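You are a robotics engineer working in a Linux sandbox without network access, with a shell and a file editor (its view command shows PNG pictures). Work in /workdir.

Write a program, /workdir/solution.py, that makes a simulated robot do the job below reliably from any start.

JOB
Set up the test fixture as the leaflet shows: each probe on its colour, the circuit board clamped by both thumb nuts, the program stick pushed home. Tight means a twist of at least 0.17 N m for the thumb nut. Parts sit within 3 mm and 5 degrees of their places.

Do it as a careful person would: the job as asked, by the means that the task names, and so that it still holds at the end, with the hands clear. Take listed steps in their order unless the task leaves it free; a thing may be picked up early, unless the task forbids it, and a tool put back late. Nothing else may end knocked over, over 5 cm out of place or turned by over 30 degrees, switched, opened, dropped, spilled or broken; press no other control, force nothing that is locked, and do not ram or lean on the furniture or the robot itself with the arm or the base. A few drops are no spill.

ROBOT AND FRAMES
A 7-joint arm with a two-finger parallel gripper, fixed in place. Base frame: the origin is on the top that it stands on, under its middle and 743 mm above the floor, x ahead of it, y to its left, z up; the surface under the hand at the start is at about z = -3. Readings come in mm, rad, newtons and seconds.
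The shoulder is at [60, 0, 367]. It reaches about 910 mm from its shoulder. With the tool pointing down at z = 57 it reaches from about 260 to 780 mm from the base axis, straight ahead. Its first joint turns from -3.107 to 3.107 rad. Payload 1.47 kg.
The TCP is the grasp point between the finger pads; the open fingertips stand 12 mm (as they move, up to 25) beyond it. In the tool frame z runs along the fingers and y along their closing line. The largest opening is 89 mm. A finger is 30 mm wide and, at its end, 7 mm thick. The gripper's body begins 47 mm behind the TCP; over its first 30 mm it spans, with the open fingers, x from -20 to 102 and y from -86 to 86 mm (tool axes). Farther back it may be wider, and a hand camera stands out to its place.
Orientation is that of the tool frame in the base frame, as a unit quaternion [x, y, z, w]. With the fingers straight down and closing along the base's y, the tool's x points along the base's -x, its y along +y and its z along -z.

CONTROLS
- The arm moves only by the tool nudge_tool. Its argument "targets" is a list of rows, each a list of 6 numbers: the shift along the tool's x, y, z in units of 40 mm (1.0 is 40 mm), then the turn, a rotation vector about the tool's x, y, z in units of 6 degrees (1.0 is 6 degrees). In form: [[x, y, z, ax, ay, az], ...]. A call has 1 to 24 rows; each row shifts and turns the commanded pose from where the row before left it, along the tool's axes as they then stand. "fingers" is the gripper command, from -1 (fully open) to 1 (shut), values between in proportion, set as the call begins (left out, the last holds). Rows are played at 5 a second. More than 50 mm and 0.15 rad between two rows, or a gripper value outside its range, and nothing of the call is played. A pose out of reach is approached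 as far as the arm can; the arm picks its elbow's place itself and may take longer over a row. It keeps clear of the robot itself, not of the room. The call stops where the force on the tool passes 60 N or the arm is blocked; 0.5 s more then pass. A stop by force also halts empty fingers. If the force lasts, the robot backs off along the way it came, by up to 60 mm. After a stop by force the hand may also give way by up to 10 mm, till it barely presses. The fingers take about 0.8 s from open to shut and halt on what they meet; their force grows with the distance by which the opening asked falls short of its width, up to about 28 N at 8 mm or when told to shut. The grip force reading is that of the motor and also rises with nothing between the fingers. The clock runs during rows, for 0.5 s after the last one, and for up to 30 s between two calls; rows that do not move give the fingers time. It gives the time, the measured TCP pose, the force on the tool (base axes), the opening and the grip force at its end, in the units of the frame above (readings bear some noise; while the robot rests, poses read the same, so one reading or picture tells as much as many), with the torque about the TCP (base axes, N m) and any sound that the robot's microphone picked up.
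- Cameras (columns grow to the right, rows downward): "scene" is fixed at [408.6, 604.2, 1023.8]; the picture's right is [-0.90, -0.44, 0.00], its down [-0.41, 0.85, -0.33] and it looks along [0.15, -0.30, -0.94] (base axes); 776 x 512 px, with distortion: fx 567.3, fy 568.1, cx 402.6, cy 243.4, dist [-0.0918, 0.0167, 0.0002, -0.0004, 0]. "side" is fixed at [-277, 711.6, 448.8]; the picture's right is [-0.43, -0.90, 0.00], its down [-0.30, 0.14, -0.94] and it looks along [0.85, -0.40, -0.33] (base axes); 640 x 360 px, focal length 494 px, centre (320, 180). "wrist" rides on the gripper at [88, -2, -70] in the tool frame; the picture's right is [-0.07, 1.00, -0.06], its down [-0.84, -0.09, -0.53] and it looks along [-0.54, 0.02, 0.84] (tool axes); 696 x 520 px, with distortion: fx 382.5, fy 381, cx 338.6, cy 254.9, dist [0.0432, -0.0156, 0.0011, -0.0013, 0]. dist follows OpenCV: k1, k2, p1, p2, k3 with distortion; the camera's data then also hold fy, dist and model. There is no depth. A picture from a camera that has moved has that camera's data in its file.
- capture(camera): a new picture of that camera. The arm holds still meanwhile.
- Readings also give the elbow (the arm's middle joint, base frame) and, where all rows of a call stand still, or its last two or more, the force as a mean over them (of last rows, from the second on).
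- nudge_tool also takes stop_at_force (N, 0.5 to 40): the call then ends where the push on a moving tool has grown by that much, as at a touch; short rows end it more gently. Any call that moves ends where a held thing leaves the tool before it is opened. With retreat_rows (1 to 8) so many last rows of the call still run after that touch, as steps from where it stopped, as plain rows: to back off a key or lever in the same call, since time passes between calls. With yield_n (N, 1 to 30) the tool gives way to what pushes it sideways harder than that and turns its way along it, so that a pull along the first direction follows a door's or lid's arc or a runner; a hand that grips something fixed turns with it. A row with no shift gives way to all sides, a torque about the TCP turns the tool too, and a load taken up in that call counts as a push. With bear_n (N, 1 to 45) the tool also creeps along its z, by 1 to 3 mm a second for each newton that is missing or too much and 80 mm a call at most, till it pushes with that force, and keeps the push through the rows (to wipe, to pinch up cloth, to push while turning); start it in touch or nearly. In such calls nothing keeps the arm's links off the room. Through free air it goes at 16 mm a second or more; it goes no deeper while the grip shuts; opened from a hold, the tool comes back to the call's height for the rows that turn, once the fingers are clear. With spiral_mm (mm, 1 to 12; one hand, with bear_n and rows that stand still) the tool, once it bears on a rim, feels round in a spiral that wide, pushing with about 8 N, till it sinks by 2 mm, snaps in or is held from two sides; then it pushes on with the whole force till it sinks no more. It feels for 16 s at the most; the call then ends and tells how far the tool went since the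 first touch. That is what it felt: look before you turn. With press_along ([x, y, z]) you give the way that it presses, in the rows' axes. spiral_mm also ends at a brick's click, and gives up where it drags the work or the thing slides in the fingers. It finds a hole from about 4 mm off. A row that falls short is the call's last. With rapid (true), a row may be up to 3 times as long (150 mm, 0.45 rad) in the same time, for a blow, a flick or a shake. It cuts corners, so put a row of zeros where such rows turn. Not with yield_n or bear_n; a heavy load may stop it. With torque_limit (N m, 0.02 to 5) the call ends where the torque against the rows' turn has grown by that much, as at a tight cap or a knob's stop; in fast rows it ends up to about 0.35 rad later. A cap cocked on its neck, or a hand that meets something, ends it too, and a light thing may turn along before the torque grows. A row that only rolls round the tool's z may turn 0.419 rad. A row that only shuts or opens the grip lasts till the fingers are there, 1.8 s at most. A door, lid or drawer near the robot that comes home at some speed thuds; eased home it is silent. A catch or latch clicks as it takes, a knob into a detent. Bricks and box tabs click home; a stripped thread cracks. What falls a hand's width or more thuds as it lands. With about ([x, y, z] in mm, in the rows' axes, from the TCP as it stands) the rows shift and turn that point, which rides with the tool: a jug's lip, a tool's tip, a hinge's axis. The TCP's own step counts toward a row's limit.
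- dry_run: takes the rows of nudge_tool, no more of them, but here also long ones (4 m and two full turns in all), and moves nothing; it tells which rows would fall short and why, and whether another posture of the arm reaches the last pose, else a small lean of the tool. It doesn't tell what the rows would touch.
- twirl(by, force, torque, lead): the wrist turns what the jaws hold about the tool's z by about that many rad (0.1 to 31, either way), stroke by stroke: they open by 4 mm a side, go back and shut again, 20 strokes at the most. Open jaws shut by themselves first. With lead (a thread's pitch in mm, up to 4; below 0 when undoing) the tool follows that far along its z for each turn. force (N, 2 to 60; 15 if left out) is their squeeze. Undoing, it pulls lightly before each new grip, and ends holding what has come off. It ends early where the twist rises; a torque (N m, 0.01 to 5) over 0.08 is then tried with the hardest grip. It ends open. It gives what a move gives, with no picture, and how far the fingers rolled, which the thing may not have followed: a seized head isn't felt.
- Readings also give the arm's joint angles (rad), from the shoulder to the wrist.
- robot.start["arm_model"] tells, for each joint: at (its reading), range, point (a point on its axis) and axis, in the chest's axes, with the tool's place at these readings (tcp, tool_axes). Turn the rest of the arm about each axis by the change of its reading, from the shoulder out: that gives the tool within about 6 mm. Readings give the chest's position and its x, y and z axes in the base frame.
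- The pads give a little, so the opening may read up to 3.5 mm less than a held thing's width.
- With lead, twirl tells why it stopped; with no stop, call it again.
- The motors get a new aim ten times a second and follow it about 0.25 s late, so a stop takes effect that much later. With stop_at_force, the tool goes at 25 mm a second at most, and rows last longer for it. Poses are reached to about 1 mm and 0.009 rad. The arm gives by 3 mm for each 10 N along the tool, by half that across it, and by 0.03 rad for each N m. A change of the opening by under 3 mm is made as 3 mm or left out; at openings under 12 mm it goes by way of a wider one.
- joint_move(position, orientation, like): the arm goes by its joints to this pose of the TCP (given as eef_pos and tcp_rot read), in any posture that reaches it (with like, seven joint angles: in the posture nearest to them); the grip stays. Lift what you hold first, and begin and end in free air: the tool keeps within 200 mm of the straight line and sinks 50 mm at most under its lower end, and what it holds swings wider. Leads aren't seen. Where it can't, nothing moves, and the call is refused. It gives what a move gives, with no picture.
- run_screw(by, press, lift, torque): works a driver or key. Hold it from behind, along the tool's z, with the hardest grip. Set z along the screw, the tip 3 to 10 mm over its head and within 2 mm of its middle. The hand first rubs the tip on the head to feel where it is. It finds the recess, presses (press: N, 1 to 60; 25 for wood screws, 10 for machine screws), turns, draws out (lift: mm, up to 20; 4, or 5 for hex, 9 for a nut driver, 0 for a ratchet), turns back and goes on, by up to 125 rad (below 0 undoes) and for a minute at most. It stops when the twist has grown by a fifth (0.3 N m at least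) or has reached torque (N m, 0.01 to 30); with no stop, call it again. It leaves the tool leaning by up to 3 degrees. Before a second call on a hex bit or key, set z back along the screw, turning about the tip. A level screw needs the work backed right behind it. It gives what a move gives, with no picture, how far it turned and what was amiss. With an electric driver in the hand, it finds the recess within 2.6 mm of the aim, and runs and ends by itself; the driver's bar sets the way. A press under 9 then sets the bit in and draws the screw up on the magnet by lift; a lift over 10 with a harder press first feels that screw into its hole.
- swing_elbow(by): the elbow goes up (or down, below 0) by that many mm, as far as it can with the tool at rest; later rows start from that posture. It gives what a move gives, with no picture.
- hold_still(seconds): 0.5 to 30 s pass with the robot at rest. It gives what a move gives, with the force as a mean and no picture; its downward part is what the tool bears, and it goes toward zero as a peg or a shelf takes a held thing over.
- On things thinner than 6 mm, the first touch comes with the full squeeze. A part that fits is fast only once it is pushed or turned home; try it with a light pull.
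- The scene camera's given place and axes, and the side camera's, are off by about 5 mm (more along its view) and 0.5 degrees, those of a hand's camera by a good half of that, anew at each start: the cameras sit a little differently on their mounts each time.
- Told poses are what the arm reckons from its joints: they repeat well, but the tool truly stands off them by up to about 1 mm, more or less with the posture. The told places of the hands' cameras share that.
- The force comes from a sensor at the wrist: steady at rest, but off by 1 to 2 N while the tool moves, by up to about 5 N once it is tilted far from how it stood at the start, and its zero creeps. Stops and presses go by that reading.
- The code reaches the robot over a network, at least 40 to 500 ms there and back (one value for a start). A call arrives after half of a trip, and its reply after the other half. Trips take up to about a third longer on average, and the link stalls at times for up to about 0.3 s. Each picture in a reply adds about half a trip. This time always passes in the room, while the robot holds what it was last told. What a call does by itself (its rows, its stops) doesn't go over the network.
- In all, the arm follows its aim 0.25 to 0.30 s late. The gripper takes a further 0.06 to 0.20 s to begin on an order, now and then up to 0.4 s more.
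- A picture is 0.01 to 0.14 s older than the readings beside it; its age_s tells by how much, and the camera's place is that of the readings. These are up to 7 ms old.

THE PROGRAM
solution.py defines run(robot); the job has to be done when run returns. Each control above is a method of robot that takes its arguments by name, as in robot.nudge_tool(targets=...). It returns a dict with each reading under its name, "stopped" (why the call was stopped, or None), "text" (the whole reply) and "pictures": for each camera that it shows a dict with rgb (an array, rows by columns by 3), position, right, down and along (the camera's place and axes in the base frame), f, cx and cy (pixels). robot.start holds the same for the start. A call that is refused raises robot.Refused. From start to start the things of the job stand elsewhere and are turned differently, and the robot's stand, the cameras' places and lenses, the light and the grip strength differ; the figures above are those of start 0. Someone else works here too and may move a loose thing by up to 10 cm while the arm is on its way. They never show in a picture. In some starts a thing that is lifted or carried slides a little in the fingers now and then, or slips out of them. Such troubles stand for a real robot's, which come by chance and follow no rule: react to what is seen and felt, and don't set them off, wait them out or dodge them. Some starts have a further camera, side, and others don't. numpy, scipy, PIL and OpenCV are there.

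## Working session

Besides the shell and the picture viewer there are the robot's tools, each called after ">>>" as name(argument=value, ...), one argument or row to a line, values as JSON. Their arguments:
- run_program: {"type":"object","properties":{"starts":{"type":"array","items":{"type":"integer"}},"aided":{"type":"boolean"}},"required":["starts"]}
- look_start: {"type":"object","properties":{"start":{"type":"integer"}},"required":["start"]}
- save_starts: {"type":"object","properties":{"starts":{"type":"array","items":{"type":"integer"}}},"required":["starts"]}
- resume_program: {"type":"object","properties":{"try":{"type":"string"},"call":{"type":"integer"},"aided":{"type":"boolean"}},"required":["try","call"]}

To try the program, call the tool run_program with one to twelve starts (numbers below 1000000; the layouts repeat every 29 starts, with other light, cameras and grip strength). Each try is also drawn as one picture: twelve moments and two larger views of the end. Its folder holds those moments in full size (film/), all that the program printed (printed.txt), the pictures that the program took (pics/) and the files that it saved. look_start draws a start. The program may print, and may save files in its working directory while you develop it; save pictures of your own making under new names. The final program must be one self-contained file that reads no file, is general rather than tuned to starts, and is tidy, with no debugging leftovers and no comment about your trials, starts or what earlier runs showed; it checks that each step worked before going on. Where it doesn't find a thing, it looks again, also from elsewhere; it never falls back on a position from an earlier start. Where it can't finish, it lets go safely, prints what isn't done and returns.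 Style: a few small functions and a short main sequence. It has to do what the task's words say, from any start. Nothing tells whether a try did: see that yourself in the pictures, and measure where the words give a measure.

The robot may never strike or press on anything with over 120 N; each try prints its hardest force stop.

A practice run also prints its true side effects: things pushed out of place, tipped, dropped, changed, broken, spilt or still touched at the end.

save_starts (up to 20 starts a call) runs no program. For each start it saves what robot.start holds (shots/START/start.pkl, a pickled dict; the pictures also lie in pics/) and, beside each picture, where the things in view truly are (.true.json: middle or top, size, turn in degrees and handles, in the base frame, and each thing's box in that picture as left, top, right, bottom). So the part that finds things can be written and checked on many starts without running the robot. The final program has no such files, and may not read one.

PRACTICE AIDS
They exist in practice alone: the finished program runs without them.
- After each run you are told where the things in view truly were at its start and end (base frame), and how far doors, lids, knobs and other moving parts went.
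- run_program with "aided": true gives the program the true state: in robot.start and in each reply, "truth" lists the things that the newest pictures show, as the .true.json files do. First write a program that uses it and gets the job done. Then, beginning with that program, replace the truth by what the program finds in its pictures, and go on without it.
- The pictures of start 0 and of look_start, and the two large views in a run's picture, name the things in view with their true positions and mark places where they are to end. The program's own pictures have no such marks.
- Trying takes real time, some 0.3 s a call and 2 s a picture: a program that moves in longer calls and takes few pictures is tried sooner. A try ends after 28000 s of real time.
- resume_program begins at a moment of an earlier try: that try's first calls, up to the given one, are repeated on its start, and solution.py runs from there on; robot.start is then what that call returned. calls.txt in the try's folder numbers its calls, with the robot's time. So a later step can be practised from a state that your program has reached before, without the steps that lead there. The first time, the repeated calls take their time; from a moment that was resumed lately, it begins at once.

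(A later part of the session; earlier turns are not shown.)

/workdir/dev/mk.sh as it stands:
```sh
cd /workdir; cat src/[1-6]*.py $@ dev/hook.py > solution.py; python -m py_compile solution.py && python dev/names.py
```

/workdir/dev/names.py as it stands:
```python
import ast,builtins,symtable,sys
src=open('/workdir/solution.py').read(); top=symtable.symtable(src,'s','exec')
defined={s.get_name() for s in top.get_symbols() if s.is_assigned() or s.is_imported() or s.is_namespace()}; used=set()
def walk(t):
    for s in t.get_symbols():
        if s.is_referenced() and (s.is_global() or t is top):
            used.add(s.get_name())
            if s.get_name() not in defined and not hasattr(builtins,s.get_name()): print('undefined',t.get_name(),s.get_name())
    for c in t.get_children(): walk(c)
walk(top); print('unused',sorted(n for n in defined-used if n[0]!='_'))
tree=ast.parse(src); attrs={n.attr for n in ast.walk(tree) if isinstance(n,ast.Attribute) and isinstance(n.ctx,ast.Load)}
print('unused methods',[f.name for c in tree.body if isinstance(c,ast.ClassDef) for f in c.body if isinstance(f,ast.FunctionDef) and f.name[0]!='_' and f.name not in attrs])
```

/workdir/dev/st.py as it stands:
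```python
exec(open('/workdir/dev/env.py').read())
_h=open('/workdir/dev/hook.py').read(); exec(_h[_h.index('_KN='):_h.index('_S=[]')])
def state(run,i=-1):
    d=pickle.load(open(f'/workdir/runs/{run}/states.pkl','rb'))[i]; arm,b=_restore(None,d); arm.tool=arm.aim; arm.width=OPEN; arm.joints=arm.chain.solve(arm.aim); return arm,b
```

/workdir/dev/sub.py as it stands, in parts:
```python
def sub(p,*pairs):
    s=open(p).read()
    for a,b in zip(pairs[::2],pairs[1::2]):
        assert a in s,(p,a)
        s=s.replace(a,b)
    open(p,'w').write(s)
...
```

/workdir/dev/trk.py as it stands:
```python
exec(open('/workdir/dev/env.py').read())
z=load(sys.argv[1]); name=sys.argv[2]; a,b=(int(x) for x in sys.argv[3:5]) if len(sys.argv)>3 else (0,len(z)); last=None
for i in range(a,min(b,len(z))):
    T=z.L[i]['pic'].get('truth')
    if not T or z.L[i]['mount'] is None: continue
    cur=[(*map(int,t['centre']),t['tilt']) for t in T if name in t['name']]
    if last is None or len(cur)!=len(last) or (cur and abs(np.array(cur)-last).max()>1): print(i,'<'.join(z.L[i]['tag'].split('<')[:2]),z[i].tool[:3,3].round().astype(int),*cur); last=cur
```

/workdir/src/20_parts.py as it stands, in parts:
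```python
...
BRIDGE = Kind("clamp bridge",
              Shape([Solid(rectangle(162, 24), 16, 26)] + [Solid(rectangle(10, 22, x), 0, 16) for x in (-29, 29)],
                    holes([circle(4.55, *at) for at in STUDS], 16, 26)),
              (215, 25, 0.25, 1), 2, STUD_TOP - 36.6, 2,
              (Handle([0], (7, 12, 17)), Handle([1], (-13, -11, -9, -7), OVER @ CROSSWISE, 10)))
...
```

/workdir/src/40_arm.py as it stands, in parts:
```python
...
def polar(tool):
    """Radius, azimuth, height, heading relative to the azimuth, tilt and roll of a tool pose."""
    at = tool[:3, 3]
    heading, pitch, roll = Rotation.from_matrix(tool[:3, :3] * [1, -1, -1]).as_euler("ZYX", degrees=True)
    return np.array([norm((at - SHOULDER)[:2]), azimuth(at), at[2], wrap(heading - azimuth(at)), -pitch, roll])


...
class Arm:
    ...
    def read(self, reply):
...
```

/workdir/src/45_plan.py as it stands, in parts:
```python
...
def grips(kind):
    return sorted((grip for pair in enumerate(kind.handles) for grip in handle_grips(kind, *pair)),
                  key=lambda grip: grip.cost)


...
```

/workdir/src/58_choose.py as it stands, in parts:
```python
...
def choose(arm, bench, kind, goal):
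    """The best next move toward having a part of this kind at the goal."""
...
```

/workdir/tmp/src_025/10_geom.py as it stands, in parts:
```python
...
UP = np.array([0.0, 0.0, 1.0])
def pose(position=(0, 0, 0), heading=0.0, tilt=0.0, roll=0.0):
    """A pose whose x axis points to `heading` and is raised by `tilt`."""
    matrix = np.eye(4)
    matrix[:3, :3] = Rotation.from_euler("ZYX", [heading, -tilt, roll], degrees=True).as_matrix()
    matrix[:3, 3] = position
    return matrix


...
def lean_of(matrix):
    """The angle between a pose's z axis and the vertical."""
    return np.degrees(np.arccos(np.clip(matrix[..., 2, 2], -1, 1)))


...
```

```bash
cd /workdir && cat src/40_arm.py src/65_steps.py
```

```text
# ---------------------------------------------------------------- the arm

SHOULDER = np.array([60.0, 0.0, 367.0])
OPEN = 88.8
FOLDED = 3.1        # rad of the elbow, just short of its stop
ROW_UNITS = np.array([40, 40, 40, 6, 6, 6])


class Setback(Exception):
    """A step did not work out and has to be taken again."""


class Lost(Setback):
    """A thing is not where it was thought to be."""


class Blocked(Setback):
    """The arm cannot get to a pose."""


def azimuth(points):
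    return np.degrees(np.arctan2(points[..., 1], points[..., 0] - SHOULDER[0]))


def hand(position, heading, tilt=0.0):
    """A pose of the tool: fingers down, its camera toward `heading`, fingertips leaning that way."""
    return pose(position, heading, tilt, 180)


def polar(tool):
    """Radius, azimuth, height, heading relative to the azimuth, tilt and roll of a tool pose."""
    at = tool[:3, 3]
    heading, pitch, roll = Rotation.from_matrix(tool[:3, :3] * [1, -1, -1]).as_euler("ZYX", degrees=True)
    return np.array([norm((at - SHOULDER)[:2]), azimuth(at), at[2], wrap(heading - azimuth(at)), -pitch, roll])


def stations(start, end):
    """A few poses round the arm's base from one to another, which keep the wrist off its stops."""
    first, change = polar(start), polar(end) - polar(start)
    tilt = max(abs(first[4]), abs(first[4] + change[4]))
    count = 1 + int(max(norm(change[[0, 2]]) / 200, abs(change[3]) / max(120 - 2 * tilt, 35), abs(change[4]) / 30))
    return [pose(carry(pose([SHOULDER[0], 0, z], around), [radius, 0, 0]), around + heading, tilt, 180 + roll)
            for radius, around, z, heading, tilt, roll in np.linspace(first, first + change, count + 1)[1:]]


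def line(start, end, step):
    change = untwist(inv(start) @ end)
    count = 1 + int(max(norm(change[:3]) / step, norm(change[3:]) / 7))
    return list(start @ twist(np.outer(np.arange(1, count + 1) / count, change)))


def strain(tools):
    """A rough cost that rises toward the limits of the arm's reach and joints, infinite beyond."""
    along = tools[..., :3, 2]
    flange = tools[..., :3, 3] - 247 * along
    outward = unit((flange - SHOULDER) * [1, 1, 0])
    wrist = flange - 76 * unit(outward - (outward * along).sum(-1, keepdims=True) * along)
    span, radius = norm(wrist - SHOULDER, axis=-1), norm((flange - SHOULDER)[..., :2], axis=-1)
    turned = np.abs(wrap(heading_of(tools) - azimuth(flange)))
    cost = (np.maximum(span - 615, 0) / 15) ** 2 + (np.maximum(215 - radius, 0) / 30) ** 2
    cost = cost + (np.maximum(turned - 135, 0) / 20) ** 2 + turned / 400
    cost = cost + 4 * np.cross(outward, along)[..., 2] ** 2 + 20 * tools[..., 2, 1] ** 2
    cost = cost + (np.maximum(125 - lean_of(tools), 0) / 12) ** 2
    return np.where((span > 655) | (radius < 140), np.inf, cost)


class Chain:
    """The arm's kinematics, with joint angles in radians."""

    def __init__(self, start):
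        model = start["arm_model"]
        self.at, self.axes, self.points = (np.array(model[key]) for key in ("at", "axis", "point"))
        untwisted = np.array([9, 9, 1.1, 9, 1.7, 9, 9])
        self.limits = np.clip((np.array(model["range"]) + [0.03, -0.03]).T, -untwisted, untwisted)
        self.chest, self.home = pose(start["chest position"]), pose(model["tcp"])
        self.chest[:3, :3], self.home[:3, :3] = np.transpose(start["chest axes"]), np.transpose(model["tool_axes"])

    def forward(self, joints):
        """The tool's pose and the joints' places, for one posture or a stack of them."""
        turns = (np.asarray(joints) - self.at)[..., None] * self.axes
        moves = np.tile(np.eye(4), turns.shape[:-1] + (1, 1))
        moves[..., :3, :3] = Rotation.from_rotvec(turns.reshape(-1, 3)).as_matrix().reshape(turns.shape + (3,))
        moves[..., :3, 3] = self.points - (moves[..., :3, :3] @ self.points[..., None])[..., 0]
        total, places = self.chest, []
        for index, point in enumerate(self.points):
            total = total @ moves[..., index, :, :]
            places.append(carry(total, point))
        return total @ self.home, np.stack(places, -2)

    def solve(self, target):
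        """The posture for a pose with the elbow up and the forearm untwisted, or None."""
        around = azimuth(target[:3, 3])
        local = pose(heading=-around) @ target
        liked = np.array([np.radians(around), 0.4, 0, 2.2, 0, 0.3 - 1.3 * local[0, 2], -np.radians(heading_of(local))])
        weights = np.array([0.02, 0.02, 1.5, 0.02, 0.7, 0.02, 0.02])

        def misfit(joints):
            error = inv(target) @ self.forward(joints)[0]
            turn = Rotation.from_matrix(error[..., :3, :3]).as_rotvec()
            return np.concatenate([error[..., :3, 3], 300 * turn, weights * (joints - liked)], -1)

        for bend in (0, -0.9, 0.9):
            first = np.clip(liked + bend * np.eye(7)[5], *(self.limits + [[0.01], [-0.01]]))
            found = least_squares(misfit, first, lambda at: (misfit(at + 1e-5 * np.eye(7)) - misfit(at)).T / 1e-5,
                                  bounds=self.limits, max_nfev=80, ftol=1e-4)
            if norm(found.fun[:6]) < 0.5:
                return found.x
        return None


class Arm:
    """Moves the tool to poses in the base frame and takes its pictures."""

    def __init__(self, robot):
        self.robot, self.chain = robot, Chain(robot.start)
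        self.load, self.held, self.grip = None, None, 0.0       # the held part's kind, pose and width
        self.zero, self.snapped = np.zeros(3), False
        self.read(robot.start)
        self.aim = self.tool
        self.correction, self.white = np.eye(4), np.ones(3)
        self.mounts = [inv(self.tool) @ View(robot.start["pictures"]["wrist"]).told]
        self.mount = self.mounts[0]

    def read(self, reply):
        self.reply = reply
        self.tool = twist(np.r_[reply["eef_pos"], Rotation.from_quat(reply["tcp_rot"]).as_rotvec(degrees=True)])
        self.joints, self.width = np.array(reply["joint angles"]), reply["width"]
        self.force = np.array(reply.get("mean force", reply["wrist_force"])) - self.zero
        self.snapped |= "snap" in str(reply.get("heard"))
        if reply.get("heard"): note("heard", reply["heard"])
        if reply.get("stopped") and not any(s in reply["stopped"] for s in ("as much as was asked", "sank", "left the tool", "twist at")): note("STOP", reply["clock"], reply["stopped"][:120], polar(self.tool), self.joints)
        if self.load and self.width < self.grip - 2.5:
            name, self.load, self.aim = self.load.name, None, self.tool
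            note("SLIP", reply["stopped"], self.tool[:3, 3])
            self.open_to(self.grip + 7)
            raise Lost(f"the {name} slipped out of the fingers")
        return reply["stopped"]

    def call(self, control, **arguments):
        """Runs one of the robot's controls and takes in its readings; returns why it stopped, if it did."""
        try:
            return self.read(getattr(self.robot, control)(**arguments))
        except self.robot.Refused as refusal:
            note("refused", control, str(refusal)[:150], polar(self.tool))
            return f"refused: {refusal}"

    def tare(self):
        """Starts feeling and listening afresh."""
        self.zero, self.force, self.snapped = self.zero + self.force, np.zeros(3), False

    @property
    def height(self):
        return self.tool[2, 3]

    @property
    def camera(self):
        """The wrist camera's true pose in the tool's frame."""
        return self.mount @ self.correction

    def look(self):
        """A picture at rest, from higher up if the arm sways here, as it may near a singular posture."""
        for _ in range(3):
            self.call("hold_still", seconds=0.5)
            picture = self.robot.capture(camera="wrist")["pictures"]["wrist"]
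            view = View(picture, self.correction, self.mount, self.width, self.white)
            if norm((view.tool - self.tool)[:3, 3]) < 1.2:
                break
            note("SWAY", (view.tool - self.tool)[:3, 3], self.joints)
            self.rise(40)
        if self.load:
            view.load = [(self.load.shape, view.tool @ self.held)]
        if len(self.mounts) < 20:
            self.mounts.append(inv(self.tool) @ view.told)
            self.mount = self.mount @ twist(np.median([untwist(inv(self.mount) @ m) for m in self.mounts], 0))
        return view

    def rows(self, path):
        return [(untwist(inv(a) @ b) / ROW_UNITS).round(6).tolist() for a, b in zip([self.aim] + path, path)]

    def follow(self, path, **options):
        """Plays a path and keeps track of the commanded pose; returns why it stopped, if it did."""
        for first in range(0, len(path), 24):
            piece = path[first:first + 24]
            stopped = self.call("nudge_tool", targets=self.rows(piece), **options)
            error = untwist(inv(piece[-1]) @ self.tool)
            if stopped or "bear_n" in options or norm(error) > 3.5:
                self.aim = self.tool
                return stopped or "fell short"
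            self.aim = piece[-1] @ twist(0.25 * error)
        return None

    def go(self, target, step=30.0, **options):
        return self.follow(line(self.aim, target, step), **options)

    def rise(self, height, step=20.0, **options):
        return self.go(shifted(self.aim, height * UP), step, **options)

    def open_to(self, width):
        command = float(np.clip(1 - 2 * width / OPEN, -1, 1))
        self.call("nudge_tool", targets=[[0.0] * 6], fingers=command)

    def press(self, floor, limit):
        """Pushes straight down in steps to a height (True) or else to a force, which is less after a snap."""
        start = self.tool
        for _ in range(40):
            if self.height < floor + 0.5 or self.force[2] > (min(limit, 12) if self.snapped else limit):
                break
            sideways = 0.2 * self.force[:2] + 0.5 * (start - self.tool)[:2, 3]
            self.go(shifted(self.aim, [*sideways, -1.3 - limit / 40]))
        return self.height < floor + 0.5

    def relax(self):
        """Gives way until next to no force is left."""
        for _ in range(8):
            if norm(self.force) > 3:
                self.go(shifted(self.aim, self.force * [0.1, 0.1, 0.3]))
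        self.aim = self.tool

    def feel_round(self):
        """Feels in a small spiral for the hole under the held part."""
        self.follow([self.aim] * 4, bear_n=8, spiral_mm=2.5, press_along=(-self.aim[2, :3]).tolist())
        self.relax()

    def twirl(self, angle):
        """Screws on the nut between the jaws by up to `angle` rad; returns how far, and whether it is tight."""
        stopped = self.call("twirl", by=min(angle, 31), lead=PITCH, torque=NUT_TORQUE, force=18) or ""
        self.aim = self.tool
        note("twirl", self.reply.get("fingers rolled"), stopped[:40])
        if "nothing" in stopped or "refused" in stopped:
            raise Lost("the thumb nut could not be turned")
        return self.reply["fingers rolled"], "rose to the torque" in stopped

    def joint_move(self, target, joints):
        stopped = self.call("joint_move", position=target[:3, 3].tolist(), like=joints.tolist(),
                            orientation=Rotation.from_matrix(target[:3, :3]).as_quat().tolist())
        if stopped or abs(self.joints - joints).max() > 0.4: note("swung", stopped, self.joints, joints)
        self.aim = target if norm(untwist(inv(target) @ self.tool)) < 2.5 and not stopped else self.tool
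        return stopped

    def swing(self, target, joints):
        """Goes by the joints to a pose in free air, in legs where the wrist bends far; True if it was stopped."""
        legs = np.linspace(self.joints, joints, 2 + int(abs(joints - self.joints)[4:6].max() / 0.7))[1:-1]
        return any(self.joint_move(*leg) for leg in [(self.chain.forward(at)[0], at) for at in legs] + [(target, joints)])


# ---------------------------------------------------------------- nuts and stick

def start_thread(arm, bench, goal):
    """Sets the held nut on its stud, gives it a first turn and pulls lightly; returns its pose."""
    turn, lift = 150, THREAD_START - NUT_SEAT
    wound = pose(heading=turn / 2 - polar(goal @ inv(arm.held))[3])
    start = inv(bench.fixture) @ shifted(goal, lift * UP) @ wound
    bring(arm, bench, bench.fixture @ start)
    arm.press(arm.height - 4, 5)
    arm.go(arm.aim @ pose(heading=turn))
    arm.relax()
    height = arm.height
    arm.rise(3.5, 1)
    note("pull", arm.height - height, arm.force)
    if arm.force[2] > -2.5:
        raise Setback("the thumb nut has not caught its thread")
    arm.relax()
    bench.fixture = shifted(bench.fixture, (arm.tool @ arm.held - bench.fixture @ start)[:3, 3] * [1, 1, 0])
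    return shifted(bench.fixture @ start, -PITCH * turn / 360 * UP)


def turn_nut(arm, bench, seat, gap, angle):
    """Turns the nut that stands `gap` over its seat by up to `angle` rad; returns as Arm.twirl does."""
    nut, terrain = shifted(bench.fixture @ seat, gap * UP), bench.terrain()
    tool = hand(nut[:3, 3] + grips(NUT)[0].tool[2, 3] * UP, azimuth(nut[:3, 3]))
    set_jaws(arm, terrain, NUT.width + 16)
    travel(arm, terrain, shifted(tool, 25 * UP))
    views = [arm.look()]
    seen, _ = search(NUT.shape, views, nut, [4, 4, 0, 0, 0, 0], rounds=5)
    seen, score = fit(NUT.shape, views, seen, [1, 1, 0, 0, 0, 0])
    note("nut", (seen - nut)[:3, 3], score)
    if score < 0.25:
        raise Lost("the thumb nut is not on its stud")
    tool = shifted(tool, (seen - nut)[:3, 3])
    approach(arm, shifted(tool, 15 * UP))
    approach(arm, tool)
    outcome = arm.twirl(angle)
    arm.rise(25, 8)
    with suppress(Blocked):
        travel(arm, terrain, shifted(tool, 25 * UP))
    return outcome


def run_down(arm, bench, seat, nut):
    """Screws a nut down to the bridge but no further, since one nut alone would tip it."""
    for _ in range(6):
        if (gap := (nut.place - bench.fixture @ seat)[2, 3]) > 0.35:
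            rolled, _ = turn_nut(arm, bench, seat, gap, (gap - 0.2) / PITCH * 2 * np.pi)
            nut.place = shifted(nut.place, -PITCH * rolled / (2 * np.pi) * UP)


def tighten(arm, bench, _):
    """Tightens the nuts in turn, until one is tight and the other then gives no more."""
    other_tight = False
    for stud in STUDS[::-1] * 4:
        rolled, tight = turn_nut(arm, bench, pose([*stud, NUT_SEAT]), 0, 6)
        if tight and other_tight and rolled < 0.3:
            return True
        other_tight = tight
    raise Setback("the thumb nuts did not come tight")


def push_home(arm, bench, seat):
    """Presses on the stick's end with the shut fingertips, until it snaps in."""
    spot = (bench.fixture @ seat)[:3, 3] + (STICK.shape.body.high + fingertip(0)) * UP
    terrain = bench.terrain()
    tools = np.array([hand(spot + 13 * UP, heading) for heading in range(0, 360, 15)])
    tool = tools[terrain.cost(tools, hand_points(0)).argmin()]
    set_jaws(arm, terrain, 0)
    travel(arm, terrain, tool)
    approach(arm, tool)
    force = 15 if arm.snapped else 45
    arm.tare()
    arm.press(spot[2] - 4, force)
    note("home", arm.tool[:3, 3] - spot, arm.force)
    arm.relax()


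# ---------------------------------------------------------------- the steps

def fetch(arm, bench, step):
    """Moves a part to the step's seat, or first moves one to where that becomes possible."""
    plan = choose(arm, bench, step.kind, bench.fixture @ step.seat)
    note("==", plan.part.kind.name, plan.cost, plan.final, arm.reply["clock"])
    take(arm, bench, plan)
    if not plan.final:
        put_aside(arm, bench, plan.goal)
    elif step.kind is NUT:
        bench.loose.append(Part(NUT, start_thread(arm, bench, plan.goal)))
        let_go(arm)
    else:
        bring(arm, bench, plan.goal)
        part = Part(step.kind, arm.tool @ arm.held if step.kind is STICK else bench.fixture @ step.seat)
        bench.loose.append(part)
        let_go(arm)
        inspect(arm, bench, part)


def on_guides(bench, step):
    """The part that is in line with the step's seat and how high it stands over it, or None and infinity."""
    for part in bench.loose:
        for place in inv(bench.fixture @ step.seat) @ part.place @ part.kind.turns if part.kind is step.kind else ():
            error = untwist(place)
            if norm(error[:2]) < 2.5 and norm(error[3:]) < (4 if part.kind in SLABS else 12):
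                return part, error[2]
    return None, np.inf


def mount(arm, bench, step):
    """Takes a step further, from whatever state it is in; True once its part is seated."""
    part, gap = on_guides(bench, step)
    if part and (step.kind is NUT or step.kind is STICK and (gap > 2 or not arm.snapped)):
        if step.kind is NUT:
            run_down(arm, bench, step.seat, part)
        else:
            push_home(arm, bench, step.seat)
        part.place = bench.fixture @ step.seat
        inspect(arm, bench, part)
        part, gap = on_guides(bench, step)
    elif gap > 2:
        fetch(arm, bench, step)
    if gap <= 2:
        bench.loose.remove(part)
        bench.mounted.append(step)
    return gap <= 2


def secure_pegs(arm, bench, _):
    """Puts a peg that hangs on the rack's edge into a hole, before it falls; True once there is none."""
    half = PEG_RACK.shape.body.size[:2] / 2
    hanging = [part for shape, rack in bench.furniture for part in bench.loose
               if shape is PEG_RACK.shape and part.kind in PEGS and lean_of(part.place) < 30
               and 0 < (abs(carry(inv(rack) @ part.place, 3 * UP)[:2]) - half).max() < 5.6]
    for part in hanging:
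        slots = free_slots(bench, part.kind)[::-1]      # the holder first, so that the rack is not jogged
        if len(hanging) == 1:
            slots.sort(key=lambda slot: norm((slot - part.place)[:3, 3]))
        for slot in slots:
            if plan := best_plan(arm, bench, [part], [slot]):
                note("==", "secure", part.kind.name, plan.cost)
                take(arm, bench, plan)
                put_aside(arm, bench, plan.goal)
                return False
    return True


def free_hand(arm, bench):
    """Puts down what the hand holds: in a clear place (True) or, failing that, gently where it is (False)."""
    with suppress(Setback):
        if arm.load:
            put_aside(arm, bench, parking(arm, bench))
        return True
    with suppress(Setback):
        if arm.load:
            arm.rise(-arm.height, 3, stop_at_force=4)
            let_go(arm)
    return False


def look_anew(arm, bench, step):
    """Surveys the bench again, for the fixture and for every part that is not yet mounted."""
    set_jaws(arm, bench.terrain())
    arm.rise(60)
    views = survey(arm, bench) + survey(arm, bench)
    try:
        bench.track(views)
    except Lost:
        found = find_fixture(arm)
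        bench.fixture = shifted(found, (bench.fixture - found)[2, 3] * UP)
        bench.track(views)
    bench.update(views, step)


def persist(arm, bench, attempt, step=None):
    """Repeats an attempt until it is done, freeing the hand and looking anew after setbacks."""
    unsure = 0
    for _ in range(14):
        try:
            if unsure >= 3:
                look_anew(arm, bench, step)
                unsure = 0
            if attempt(arm, bench, step):
                return True
        except Setback as setback:
            print(f"Setback: {setback}")
            note("!!", setback)
            unsure += 1 if free_hand(arm, bench) and not isinstance(setback, Lost) else 3
    return False


def leaflet_order(ring_kinds):
    """The job as a list of a name, an attempt and its step."""
    steps = [Step(kind, pose([*ring, 0])) for kind in (RED, YELLOW, BLUE)
             for ring, ring_kind in zip(RINGS, ring_kinds) if ring_kind is kind]
    steps += [Step(PIN, pose([*hole, 0])) for hole in PIN_HOLES] + [Step(SLEEVE, pose([*stud, 0])) for stud in STUDS]
    steps += [Step(PLATE, pose(14 * UP)), Step(BOARD, pose(19 * UP)), Step(BRIDGE, pose(20.6 * UP))]
    steps += [Step(NUT, pose([*stud, NUT_SEAT])) for stud in STUDS]
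    return ([(f"fit a {step.kind.name}", mount, step) for step in steps]
            + [("tighten the thumb nuts", tighten, None),
               ("push the program stick home", mount, Step(STICK, pose([*SOCKET, 0], 90)))])


def run(robot):
    arm = Arm(robot)
    for _ in range(3):
        with suppress(Setback):
            bench, ring_kinds = explore(arm)
            break
    else:
        print("Nothing is done: the fixture was not found.")
        return
    persist(arm, bench, secure_pegs)
    todo = leaflet_order(ring_kinds)
    while todo and persist(arm, bench, *todo[0][1:]):
        todo.pop(0)
    set_jaws(arm, bench.terrain())
    arm.rise(150)
    print("Not done: " + ", ".join(name for name, _, _ in todo) if todo else "The fixture is set up.")
```

```bash
cd /workdir && cat tmp/t12.py tmp/t8.py dev/hook.py; diff -r tmp/src_025 src | grep -c '^[<>]'
```

```text
exec(open('/workdir/dev/st.py').read())
arm,bench=state('034_start21',3); kind=BRIDGE; seat=pose(20.6*UP)
for _ in range(4):
        t=time.time()
        try: p=choose(arm,bench,kind,bench.fixture@seat)
        except Lost as e: print(e); break
        print(p.part.kind.name,round(p.cost,1),p.final,p.width,polar(p.part.place@p.grip)[2:5].round(),polar(p.goal@p.grip)[2:5].round(),lean_of(p.goal).round(),round(time.time()-t))
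        p.part.place=p.goal
        if p.final: break
exec(open('/workdir/dev/st.py').read())
for k in KIT:
    t=time.time(); G=grips(k); import collections; print(k.name,dict(collections.Counter(g.group[0] for g in G)),round(time.time()-t,1),end='; ')
for kind,i,seat in ((BRIDGE,13,pose(20.6*UP)),):
  for turn in (pose(roll=90),pose(heading=90,roll=90),pose(heading=200,roll=90),OVER):
    arm,bench=state('025_start22',i)
    bench.loose=[p for p in bench.loose if p.kind is not NUT or p is [q for q in bench.loose if q.kind is NUT][0]]
    part=[p for p in bench.loose if p.kind is kind][0]
    part.place=shifted(resting(kind,turn),next(clearings(bench,part))); print('\n',kind.name)
    for _ in range(4):
        t=time.time()
        try: p=choose(arm,bench,kind,bench.fixture@seat)
        except Lost as e: print(e); break
        print(round(p.cost,1),p.final,p.width,polar(p.part.place@p.grip)[2:5].round(),polar(p.goal@p.grip)[2:5].round(),lean_of(p.goal).round(),round(time.time()-t))
        p.part.place=p.goal
        if p.final: break

# ---- development hooks
import pickle as _pk, time as _tm
np.set_printoptions(precision=2,suppress=True,linewidth=200)
_LOG=[]
_vi=View.__init__
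def _vinit(self,picture,correction=np.eye(4),mount=None,width=0.0,white=(1,1,1)):
    _vi(self,picture,correction,mount,width,white); self.n=len(_LOG)
    import sys; f=sys._getframe(1); names=[]
    while f and len(names)<4: names.append(f.f_code.co_name); f=f.f_back
    _LOG.append(dict(pic=picture,correction=correction,mount=mount,width=width,white=white,tag='<'.join(n for n in names[1:] if n[0] not in '<_')))
View.__init__=_vinit
_run=run
def run(robot):
    t=_tm.time(); c=_tm.process_time()
    class Tap:
        def __getattr__(s,k): return getattr(robot,k)
        def capture(s,**k):
            o=robot.capture(**k); o['pictures'][k['camera']]['truth']=o.get('truth'); return o
    try: _run(Tap())
    finally:
        _pk.dump(_LOG,open('shots.pkl','wb')); _pk.dump(_S,open('states.pkl','wb')); print('real',round(_tm.time()-t),'cpu',round(_tm.process_time()-c),'MB',__import__('resource').getrusage(0).ru_maxrss//1024)
_OUT=open('log.txt','w')
def note(*a):
    f=lambda x: '%.2f'%x if isinstance(x,(float,np.floating)) else '('+' '.join('%g'%(round(float(v),1)+0) for v in x)+')' if isinstance(x,np.ndarray) else str(x)
    print(('\n[%d]'%len(_LOG) if a[0] in ('==','!!') else ' |'),*map(f,a),file=_OUT,flush=True,end='')
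_KN={k.name:k for k in [*KIT,PEG_RACK,HOLDER]}
def _state(arm,b):
    return dict(F=b.fixture,frame=b.chart.frame,loose=[(p.kind.name,p.place) for p in b.loose],mounted=[(k.name,s) for k,s in b.mounted],furn=[p for _,p in b.furniture],leaf=b.leaflets,
        arm={k:getattr(arm,k) for k in ('aim','held','correction','white','mounts','mount')},load=arm.load and arm.load.name,clock=arm.reply['clock'],chain=arm.chain.__dict__)
def _restore(robot,d):
    b=Bench(d['frame'],1); b.fixture=d['F']; b.loose=[Part(_KN[n],p) for n,p in d['loose']]; b.mounted=[(_KN[n],p) for n,p in d['mounted']]
    b.furniture=list(zip([MAT_SLAB,RESTS,PEG_RACK.shape,HOLDER.shape],d['furn'] if 'clutter' not in d else [d['frame']@pose([0,-63,0])]*2+d['furn'][1:])); b.leaflets=d['leaf']
    arm=Arm.__new__(Arm); arm.robot=robot; arm.zero=np.zeros(3); arm.chain=Chain.__new__(Chain); arm.chain.__dict__=d['chain']; arm.__dict__.update(d['arm']); arm.load=_KN.get(d['load'])
    u=np.array([9,9,1.1,9,1.7,9,9]); arm.chain.limits=np.clip(arm.chain.limits,-u,u); arm.grip=0; arm.snapped=False
    if robot: arm.read(robot.start)
    return arm,b
_S=[]
_persist=persist
def persist(arm,bench,*a):
    _S.append(_state(arm,bench)); return _persist(arm,bench,*a)
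157
```

```bash
cd /workdir && cat dev/st.py && sh dev/mk.sh && cat > tmp/t13.py <<'E'
exec(open('/workdir/dev/st.py').read())
import collections
G=[g for g in grips(BRIDGE) if g.group[0]==1]
print(len(G))
print(sorted(collections.Counter((int(g.group[2]),int(g.group[3])) for g in G).items()))
for g in G[:3]: print(g.cost,g.tool.round(2),g.width)
E
python tmp/t13.py
```

```text
exec(open('/workdir/dev/env.py').read())
_h=open('/workdir/dev/hook.py').read(); exec(_h[_h.index('_KN='):_h.index('_S=[]')])
def state(run,i=-1):
    d=pickle.load(open(f'/workdir/runs/{run}/states.pkl','rb'))[i]; arm,b=_restore(None,d); arm.tool=arm.aim; arm.width=OPEN; arm.joints=arm.chain.solve(arm.aim); return arm,b
unused []
unused methods []
6124
[((-130, 3), 2), ((-125, 2), 1), ((-125, 3), 4), ((-120, 2), 3), ((-120, 3), 7), ((-115, 1), 3), ((-115, 2), 7), ((-115, 3), 10), ((-110, 1), 5), ((-110, 2), 11), ((-110, 3), 15), ((-105, 0), 2), ((-105, 1), 9), ((-105, 2), 17), ((-105, 3), 24), ((-100, 0), 6), ((-100, 1), 17), ((-100, 2), 32), ((-100, 3), 41), ((-95, 0), 19), ((-95, 1), 44), ((-95, 2), 49), ((-95, 3), 48), ((-90, 0), 51), ((-90, 1), 51), ((-90, 2), 50), ((-90, 3), 49), ((-85, 0), 52), ((-85, 1), 52), ((-85, 2), 51), ((-85, 3), 50), ((-80, 0), 52), ((-80, 1), 51), ((-80, 2), 50), ((-80, 3), 38), ((-75, 0), 51), ((-75, 1), 46), ((-75, 2), 39), ((-75, 3), 29), ((-70, 0), 46), ((-70, 1), 39), ((-70, 2), 33), ((-70, 3), 25), ((-65, 0), 40), ((-65, 1), 34), ((-65, 2), 29), ((-65, 3), 23), ((-60, 0), 37), ((-60, 1), 32), ((-60, 2), 28), ((-60, 3), 22), ((-55, 0), 35), ((-55, 1), 31), ((-55, 2), 26), ((-55, 3), 21), ((-50, 0), 34), ((-50, 1), 30), ((-50, 2), 26), ((-50, 3), 22), ((-45, 0), 34), ((-45, 1), 30), ((-45, 2), 26), ((-45, 3), 21), ((-40, 0), 34), ((-40, 1), 30), ((-40, 2), 26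), ((-40, 3), 21), ((-35, 0), 35), ((-35, 1), 30), ((-35, 2), 26), ((-35, 3), 22), ((-30, 0), 36), ((-30, 1), 32), ((-30, 2), 27), ((-30, 3), 22), ((-25, 0), 40), ((-25, 1), 34), ((-25, 2), 29), ((-25, 3), 23), ((-20, 0), 43), ((-20, 1), 39), ((-20, 2), 32), ((-20, 3), 25), ((-15, 0), 44), ((-15, 1), 43), ((-15, 2), 38), ((-15, 3), 30), ((-10, 0), 46), ((-10, 1), 45), ((-10, 2), 42), ((-10, 3), 37), ((-5, 0), 47), ((-5, 1), 45), ((-5, 2), 45), ((-5, 3), 41), ((0, 0), 47), ((0, 1), 47), ((0, 2), 45), ((0, 3), 43), ((5, 0), 47), ((5, 1), 45), ((5, 2), 45), ((5, 3), 41), ((10, 0), 46), ((10, 1), 45), ((10, 2), 42), ((10, 3), 37), ((15, 0), 44), ((15, 1), 43), ((15, 2), 38), ((15, 3), 30), ((20, 0), 43), ((20, 1), 39), ((20, 2), 32), ((20, 3), 25), ((25, 0), 40), ((25, 1), 34), ((25, 2), 29), ((25, 3), 23), ((30, 0), 36), ((30, 1), 32), ((30, 2), 27), ((30, 3), 22), ((35, 0), 35), ((35, 1), 30), ((35, 2), 26), ((35, 3), 22), ((40, 0), 34), ((40, 1), 30), ((40, 2), 26), ((40, 3), 21), ((45, 0), 34), ((45, 1), 30), ((45, 2), 26), ((45, 3), 21), ((50, 0), 34), ((50, 1), 30), ((50, 2), 26), ((50, 3), 22), ((55, 0), 35), ((55, 1), 31), ((55, 2), 26), ((55, 3), 21), ((60, 0), 37), ((60, 1), 32), ((60, 2), 28), ((60, 3), 22), ((65, 0), 40), ((65, 1), 34), ((65, 2), 29), ((65, 3), 23), ((70, 0), 46), ((70, 1), 39), ((70, 2), 33), ((70, 3), 25), ((75, 0), 51), ((75, 1), 46), ((75, 2), 39), ((75, 3), 29), ((80, 0), 52), ((80, 1), 51), ((80, 2), 50), ((80, 3), 38), ((85, 0), 52), ((85, 1), 52), ((85, 2), 51), ((85, 3), 50), ((90, 0), 51), ((90, 1), 51), ((90, 2), 50), ((90, 3), 49), ((95, 0), 19), ((95, 1), 44), ((95, 2), 49), ((95, 3), 48), ((100, 0), 6), ((100, 1), 17), ((100, 2), 32), ((100, 3), 41), ((105, 0), 2), ((105, 1), 9), ((105, 2), 17), ((105, 3), 24), ((110, 1), 5), ((110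, 2), 11), ((110, 3), 15), ((115, 1), 3), ((115, 2), 7), ((115, 3), 10), ((120, 2), 3), ((120, 3), 7), ((125, 2), 1), ((125, 3), 4), ((130, 3), 2)]
10.0 [[  0.     1.     0.   -29.  ]
 [ -1.     0.     0.    -0.  ]
 [  0.    -0.     1.   -11.85]
 [  0.     0.     0.     1.  ]] 10.0
10.004742786030123 [[  0.     1.     0.   -29.  ]
 [ -1.     0.     0.     1.  ]
 [  0.    -0.     1.   -11.85]
 [  0.     0.     0.     1.  ]] 10.0
10.004742786030123 [[  0.     1.     0.   -29.  ]
 [ -1.     0.     0.    -1.  ]
 [  0.    -0.     1.   -11.85]
 [  0.     0.     0.     1.  ]] 10.0
```

```bash
cd /workdir && cat dev/env.py dev/sub.py dev/resume.py tmp/cfg.py dev/drop.py; cat > tmp/t13.py <<'E'
exec(open('/workdir/dev/st.py').read())
kind=BRIDGE; seat=pose(20.6*UP)
for drop in (6,12):
  BRIDGE.drop=drop
  arm,bench=state('034_start21',3); print('drop',drop)
  for _ in range(4):
        t=time.time()
        try: p=choose(arm,bench,kind,bench.fixture@seat)
        except Lost as e: print(e); break
        print(p.part.kind.name,round(p.cost,1),p.final,p.width,polar(p.part.place@p.grip)[2:5].round(),polar(p.goal@p.grip)[2:5].round(),lean_of(p.goal).round(),round(time.time()-t))
        p.part.place=p.goal
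        if p.final: break
E
timeout 550 python tmp/t13.py
```

```text
import glob,pickle,sys,time
for f in sorted(glob.glob('/workdir/src/*.py')): exec(compile(open(f).read(),f,'exec'))
np.set_printoptions(precision=2,suppress=True,linewidth=200)
def load(run,last=True):
    run=glob.glob(f'/workdir/runs/{run}')[0]
    L=pickle.load(open(run+'/shots.pkl','rb'))
    class Lazy:
        def __len__(s): return len(L)
        def __getitem__(s,i):
            if isinstance(i,slice): return [s[k] for k in range(len(L))[i]]
            d=L[i]; W=[x for x in L if x['mount'] is not None][-1]
            v=View(d['pic'],W['correction'] if d['mount'] is not None else np.eye(4),W['mount'] if d['mount'] is not None else None,d['width'],W.get('white',(1,1,1))); v.tag=d['tag']; v.n=i; v.log=d; return v
    z=Lazy(); z.L=L; z.dir=run
    if 'white' not in L[-1]: [x for x in L if x['mount'] is not None][-1]['white']=colour_cast(z[2])
    return z
def draw(view,items,k=1,box=None,gamma=1):
    im=view.rgb
    x0,y0=0,0
    if box is not None:
        c=view.project(items[0][1][:3,3]) if np.isscalar(box) else None
        x0,y0,x1,y1=(int(np.clip(c[0]-box,0,696-2*box)),int(np.clip(c[1]-box,0,520-2*box)),0,0) if c is not None else box
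        if c is not None: x1,y1=x0+2*box,y0+2*box
        im=im[y0:y1,x0:x1]
    im=cv2.resize((255*(im/255)**gamma).astype(np.uint8),None,fx=k,fy=k,interpolation=cv2.INTER_CUBIC)
    for sh,T in items:
        p,n=view.outline(sh,T)
        if len(p):
            for q in (view.project(carry(T,p))-[x0,y0]+.5)*k-.5: cv2.circle(im,(int(round(q[0])),int(round(q[1]))),1 if k>1.5 else 0,(255,0,255),-1)
    return im
def tile(ims,w=1400,out='/workdir/tmp/a.png',labels=None):
    ims=[np.ascontiguousarray(i) for i in ims]
    if labels:
        for i,l in zip(ims,labels): cv2.putText(i,str(l),(3,13),0,.42,(0,0,0),3); cv2.putText(i,str(l),(3,13),0,.42,(255,255,0))
    c=min(len(ims),max(1,w//ims[0].shape[1]))
    while len(ims)%c: ims.append(0*ims[0])
    cv2.imwrite(out,np.vstack([np.hstack(ims[i:i+c]) for i in range(0,len(ims),c)])[...,::-1])
def note(*a): pass
def sub(p,*pairs):
    s=open(p).read()
    for a,b in zip(pairs[::2],pairs[1::2]):
        assert a in s,(p,a)
        s=s.replace(a,b)
    open(p,'w').write(s)
def cut(p,a,b,new):
    s=open(p).read(); i=s.index(a); j=s.index(b,i) if b else len(s)
    open(p,'w').write(s[:i]+new+s[j:])

def run(robot):
    arm,bench=_restore(robot,_pk.load(open(f'/workdir/runs/{_FROM}/states.pkl','rb'))[_STATE])
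    todo=leaflet_order([RED,YELLOW,BLUE]*2)[_FIRST:_LAST]
    try:
        while todo and persist(arm,bench,*todo[0][1:]): todo.pop(0)
    except SystemExit: pass
    print([t[0] for t in todo])
_FROM,_STATE,_FIRST,_LAST='025_start21',13,12,13
_SEED,_DROPS,_SPAN,_LOOKS=0,{},(0,1),3

# ---- deliberate drops
_RNG=np.random.default_rng(_SEED)
_sw=Arm.swing; _cnt={}
def _drop(arm):
    note("!!","DROP",arm.load.name,arm.tool[:3,3]); _DROPS[arm.load.name]-=1; _cnt.clear()
    arm.open_to(arm.grip+5); arm.robot.hold_still(seconds=1); arm.open_to(0)
def _swing(arm,target,joints):
    if arm.load and _DROPS.get(arm.load.name,0)>0:
        left=_cnt.setdefault('left',_RNG.uniform(*_SPAN)); d=norm((target-arm.tool)[:3,3])
        if d>left:
            mid=arm.tool@twist(untwist(inv(arm.tool)@target)*left/d); q=arm.chain.solve(mid)
            if q is not None: _sw(arm,mid,q)
            _drop(arm)
        _cnt['left']=left-d
    return _sw(arm,target,joints)
Arm.swing=_swing
_lower=lower
def lower(arm,*a):
    if _DROPS.get(arm.load.name,0)>0: _drop(arm)
    return _lower(arm,*a)
_la=look_anew; _n=[0]
def look_anew(arm,bench,step):
    _S.append(_state(arm,bench)); _n[0]+=1
    if _n[0]>_LOOKS: raise SystemExit
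    note("anew",len(_S)-1); _la(arm,bench,step)
    note("found",*[untwist(inv(bench.fixture)@p.place) for p in bench.loose if step and p.kind is step.kind])
drop 6
clamp bridge 50.4 False 10.0 [48. 96. 40.] [ 30.  59. -29.] 21.0 18
clamp bridge 3.1 True 24.0 [ 38. -24.  -0.] [81.  7. -0.] 0.0 0
drop 12
clamp bridge 42.7 False 10.0 [ 45. -85. -10.] [  21. -117.   59.] 21.0 16
clamp bridge 3.1 True 24.0 [ 38. -24.  -0.] [81.  7. -0.] 0.0 0
```

```bash
cd /workdir && python - <<'E'
exec(open('dev/sub.py').read())
sub('src/20_parts.py','STUD_TOP - 36.6, 2,','STUD_TOP - 36.6, 7,')
E
timeout 550 python tmp/t8.py; sh dev/mk.sh tmp/cfg.py dev/resume.py dev/drop.py
```

```text
carrier plate {0: 15154} 1.1; circuit board {0: 8736, 1: 1562, 2: 1026} 0.9; clamp bridge {0: 8545, 1: 6124} 1.1; program stick {0: 13454, 1: 14264, 2: 7784} 1.7; thumb nut {0: 4348, 1: 4389, 2: 5128} 0.9; red probe {0: 8649, 1: 1897} 0.6; yellow probe {0: 8649, 1: 1897} 0.6; blue probe {0: 8649, 1: 1897} 0.6; spacer sleeve {0: 8598, 1: 4484} 0.7; locating pin {0: 8649, 2: 1119, 1: 1897} 0.7; 
 clamp bridge
46.1 False 10.0 [56. 40. 30.] [ 35.  10. -39.] 21.0 16
2.8 True 24.0 [ 46. -75.   0.] [ 89. -19.  -0.] 0.0 0

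 clamp bridge
46.0 False 10.0 [ 56. -49. -30.] [35. 12. 39.] 21.0 16
2.8 True 24.0 [ 46. -75.  -0.] [ 89. -19.  -0.] 0.0 0

 clamp bridge
46.3 False 10.0 [ 56.  64. -30.] [35. 12. 39.] 21.0 16
2.8 True 24.0 [ 46. -75.  -0.] [ 89. -19.  -0.] 0.0 0

 clamp bridge
66.0 False 10.0 [  50. -134.   60.] [ 43. -45. -30.] 90.0 31
46.2 False 10.0 [ 56. -47.  30.] [ 35.  10. -39.] 21.0 16
2.8 True 24.0 [ 46. -75.   0.] [ 89. -19.  -0.] 0.0 0
unused []
unused methods []
```

>>> resume_program(
  try="025_start21",
  call=606,
  aided=true,
)

```text
start 21: the program ran to its end; ended at 1473 s after 411 calls; force stops 0; side effects: none; picture: runs/037_start21/film.png
truly, at the start (base frame, mm): red probe middle [617.0, -442.0, 21.0], turned 150.0 degrees; yellow probe middle [685.0, -437.0, 21.0], turned 167.0 degrees; blue probe middle [652.0, -405.0, 21.0], turned -134.0 degrees; blue probe middle [584.0, -410.0, 21.0], turned 153.0 degrees; red probe middle [718.0, -469.0, 21.0], turned 77.0 degrees; yellow probe middle [683.0, -505.0, 21.0], turned -178.0 degrees; locating pin middle [618.0, -374.0, 25.0], turned 136.0 degrees; locating pin middle [650.0, -473.0, 25.0], turned 0.0 degrees; spacer sleeve middle [495.0, -189.0, 0.0], turned 146.0 degrees; spacer sleeve middle [371.0, -167.0, 11.0], turned 162.0 degrees; carrier plate middle [537.0, -554.0, 18.0], turned 162.0 degrees; circuit board middle [194.0, -237.0, 22.0], turned -114.0 degrees; clamp bridge middle [194.0, -327.0, 17.0], turned 136.0 degrees; thumb nut middle [459.0, -253.0, 11.0], turned -51.0 degrees; thumb nut middle [418.0, -190.0, 11.0], turned 104.0 degrees; program stick middle [433.0, -142.0, 10.0], turned 14.0 degrees
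truly, at the end (base frame, mm): spacer sleeve middle [330.0, -337.0, 35.0], turned 89.0 degrees; carrier plate middle [379.0, -384.0, 44.0], turned 136.0 degrees; circuit board middle [380.0, -385.0, 53.0], turned 136.0 degrees; clamp bridge middle [352.0, -218.0, 16.0], turned -55.0 degrees; thumb nut middle [459.0, -253.0, 11.0], turned -51.0 degrees; thumb nut middle [418.0, -190.0, 11.0], turned 104.0 degrees; program stick middle [433.0, -142.0, 10.0], turned 14.0 degrees; test fixture pallet middle [422.0, -338.0, 5.0], turned 136.0 degrees; fixture base middle [388.0, -375.0, 45.0], turned 136.0 degrees; test fixture leaflet middle [228.0, -585.0, 124.0], turned 133.0 degrees
Setback: the clamp bridge is not where it was seen
Setback: there is no clear way for the arm
Setback: there is no clear way for the arm
Setback: there is no clear way for the arm
Setback: there is no clear way for the arm
Setback: there is no clear way for the arm
Setback: the clamp bridge is not where it was seen
Setback: the clamp bridge is not where it was seen
['fit a clamp bridge']
real 884 cpu 359 MB 460
```

```bash
cd /workdir && cat runs/037_start21/log.txt; python dev/trk.py 037_start21 bridge | tail -30
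```

```text
[0] == clamp bridge 0.08 True 732.80 | seen (-2.1 -0.9 -0.3 0 0 -4.7) 0.00 0.00 | seen (2 7.5 0.8 -15.5 4.7 0.6) 0.07 0.07
[2] !! the clamp bridge is not where it was seen | anew 1 | refused joint_move it found no way there; nothing moved (197.1 -8.6 208.5 1.9 -4.9 -0.1) | swung refused: it found no way there; nothing moved (-0.2 -0.8 0 3 0 1 0) (-1 -0.9 0 3.1 0 1 0) | refused joint_move it found no way there; nothing moved (189.2 -54.9 209.2 2 -5.3 -0.1) | swung refused: it found no way there; nothing moved (-0.4 -1 -0.7 3 -0.6 1.2 0.4) (-0.7 -0.8 -0.3 3 -0.3 0.7 0.2) | refused joint_move it found no way there; nothing moved (397.2 -33.4 203.2 0.9 20.1 0) | swung refused: it found no way there; nothing moved (-0.6 -0.2 0 2.8 0 0.2 0) (-0.5 -0.7 0 3.1 0 0.6 0) | fixture (-0.4 -0.6 0.2 -0.1) 0.63 | found (172.5 127.6 -10.8 -178.4 -0.3 0.1)
[18] == clamp bridge 69.08 False 811.60
[19] !! there is no clear way for the arm
[19] == clamp bridge 72.94 False 859.10 | seen (0.2 -0.3 0.1 0 0 -0.1) 0.63 0.62 | deeper (-0.6 0.5 0.1) | grip 10.10 (0 -0.2 0.1) | weight -1.00
[21] !! there is no clear way for the arm | hold (-0.1 -0.1 0) (-1.2 0.2 -0.1) 0.62 (-0.2 0.1 0) (-1.8 0.3 0.3) 0.62
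[22] == clamp bridge 74.08 False 932.70
[23] !! there is no clear way for the arm | anew 2 | refused joint_move it found no way there; nothing moved (209.5 -21.8 209.3 1.6 -5.1 0.1) | swung refused: it found no way there; nothing moved (-0.4 -0.7 0 3 0 1 0) (-1.1 -0.8 0 3 0 1 0) | refused joint_move it found no way there; nothing moved (196.9 -8.6 209.1 1.9 -4.9 0.1) | swung refused: it found no way there; nothing moved (-0.1 -0.8 0 3 0 1 0) (-1 -0.9 0 3.1 0 1 0) | refused joint_move it found no way there; nothing moved (189.9 -54.8 208.6 1.6 -5.1 0.2) | swung refused: it found no way there; nothing moved (-0.2 -1.1 -0.8 3 -0.7 1.3 0.6) (-0.6 -0.8 -0.4 3 -0.4 0.8 0.3) | fixture (-0.1 0.1 0 0.1) 0.63 | found (173 127.5 -10.8 -178.4 -0.2 0.1)
[39] == clamp bridge 75.39 False 1063.30 | seen (-0.5 0.2 -0.2 0 0 0.2) 0.61 0.62 | deeper (0.3 -0.6 0) | grip 10.10 (-0.2 0 0.1) | weight -1.33
[41] !! there is no clear way for the arm | hold (-0.1 -0.1 0.1) (-0.9 0 -0.2) 0.62 (-0.1 -0.3 0) (-1.3 -0.1 -0.4) 0.61
[42] == clamp bridge 77.94 False 1126.50 | seen (-0.5 0.3 0.1 0 0 0.2) 0.62 0.61 | deeper (-0.3 0.2 0) | grip 10.10 (0.2 0.1 0) | weight -1.19
[44] !! there is no clear way for the arm | hold (-0.4 -0.2 0.1) (-1.2 0 -0.1) 0.61 (-0.5 0 0.1) (-1.7 0.1 0.3) 0.61
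[45] == clamp bridge 78.95 False 1184.40 | seen (-0.6 0.7 0 0 0 0) 0.61 0.61 | deeper (0.2 -0.2 -0.2) | grip 10.10 (-0.1 -0.2 0) | weight -1.34 | refused joint_move it found no way there; nothing moved (356.6 -50.4 183 28.3 24.4 0.3) | swung refused: it found no way there; nothing moved (-0.7 -0.2 -0.1 2.9 1 0.2 -1.4) (-0.7 -0.1 -0.1 3 0.5 -0.2 -0.7) | refused joint_move it found no way there; nothing moved (362.8 -43.3 183.2 -0.7 39.3 -0.2) | swung refused: it found no way there; nothing moved (-1.2 -0.2 0.5 2.7 3 0.1 -3) (-0.8 0 0.3 2.8 2.4 -0.3 -1.9) | hold (-0.2 0 0) (-0.9 0 0) 0.59 (-0.4 0.1 0.1) (-1.8 0 0.1) 0.59
[48] == clamp bridge 46.90 False 1257.30 | seen (-0.3 -0.4 -0.1 0 0 0) 0.59 0.61 | deeper (-0.8 0.3 -3.9) | grip 10.10 (0 0.2 0.5) | weight -1.21 | hold (-0.3 0.3 -0.1) (0.1 -0.2 -0.1) 0.36 (-0.7 0 -0.9) (1.6 0.2 -0.1) 0.55
[51] == clamp bridge 3.11 True 1322.00 | seen (-3 -2.7 -0.5 0 0.9 2.4) 0.13 0.15 | seen (-7.7 -4.1 2.7 -3.6 8 2) 0.24 0.18
[53] !! the clamp bridge is not where it was seen | anew 3 | refused joint_move it found no way there; nothing moved (397.1 -33.4 202.3 0.6 20.2 -0.1) | swung refused: it found no way there; nothing moved (-0.6 -0.2 0 2.8 0 0.2 0) (-0.5 -0.7 0 3.1 0 0.6 0) | refused joint_move it found no way there; nothing moved (208.4 -21.7 208.8 1.6 -4.9 0) | swung refused: it found no way there; nothing moved (-0.4 -0.7 0 3 0 1 0) (-1.1 -0.8 0 3 0 1 0) | fixture (0 -0.1 0.2 -0.1) 0.65 | found (130.3 -118.6 -12.6 14.3 119.8 120.1)
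[69] == clamp bridge 47.27 False 1394.00 | seen (-0.4 0 0.5 0 0.1 0) 0.62 0.58 | deeper (0.7 0.8 -4.1) | grip 10.10 (0.1 0.1 -0.1) | weight -1.24 | hold (0.1 0.2 0.1) (-0.2 -0.1 0) 0.56 (-0.1 0.1 -0.4) (1.7 -0.1 0.2) 0.58
[72] == clamp bridge 3.11 True 1462.60 | seen (-3.8 -6.6 1 1.4 -0.7 4.9) 0.12 0.18 | seen (0.4 -8.1 1.9 -3.5 2.9 4.3) 0.26 0.17
[74] !! the clamp bridge is not where it was seen0 look_from<sights [ 159 -303  164] (166, -357, 5, 180)
21 put_aside<free_hand [ 158 -324   76] (166, -357, 47, 180)
22 look_from<sights [ 270 -238   55] (166, -357, 5, 180)
41 put_aside<free_hand [ 156 -326   75] (167, -357, 47, 180)
42 look_from<sights [ 196 -336  137] (167, -357, 5, 180)
44 put_aside<free_hand [ 158 -326   75] (167, -358, 47, 180)
45 look_from<sights [ 180 -355  142] (168, -357, 5, 180)
47 put_aside<fetch [ 388 -180   63] (359, -208, 43, 89)
48 look_from<sights [ 366 -323  118] (359, -208, 16, 90)
50 put_aside<fetch [ 371 -176   45] (361, -215, 40, 21)
51 look_from<sights [ 290 -207  156] (356, -215, 16, 90)
71 put_aside<fetch [ 371 -176   45] (361, -214, 40, 21)
72 look_from<sights [ 291 -207  156] (352, -218, 16, 90)
```

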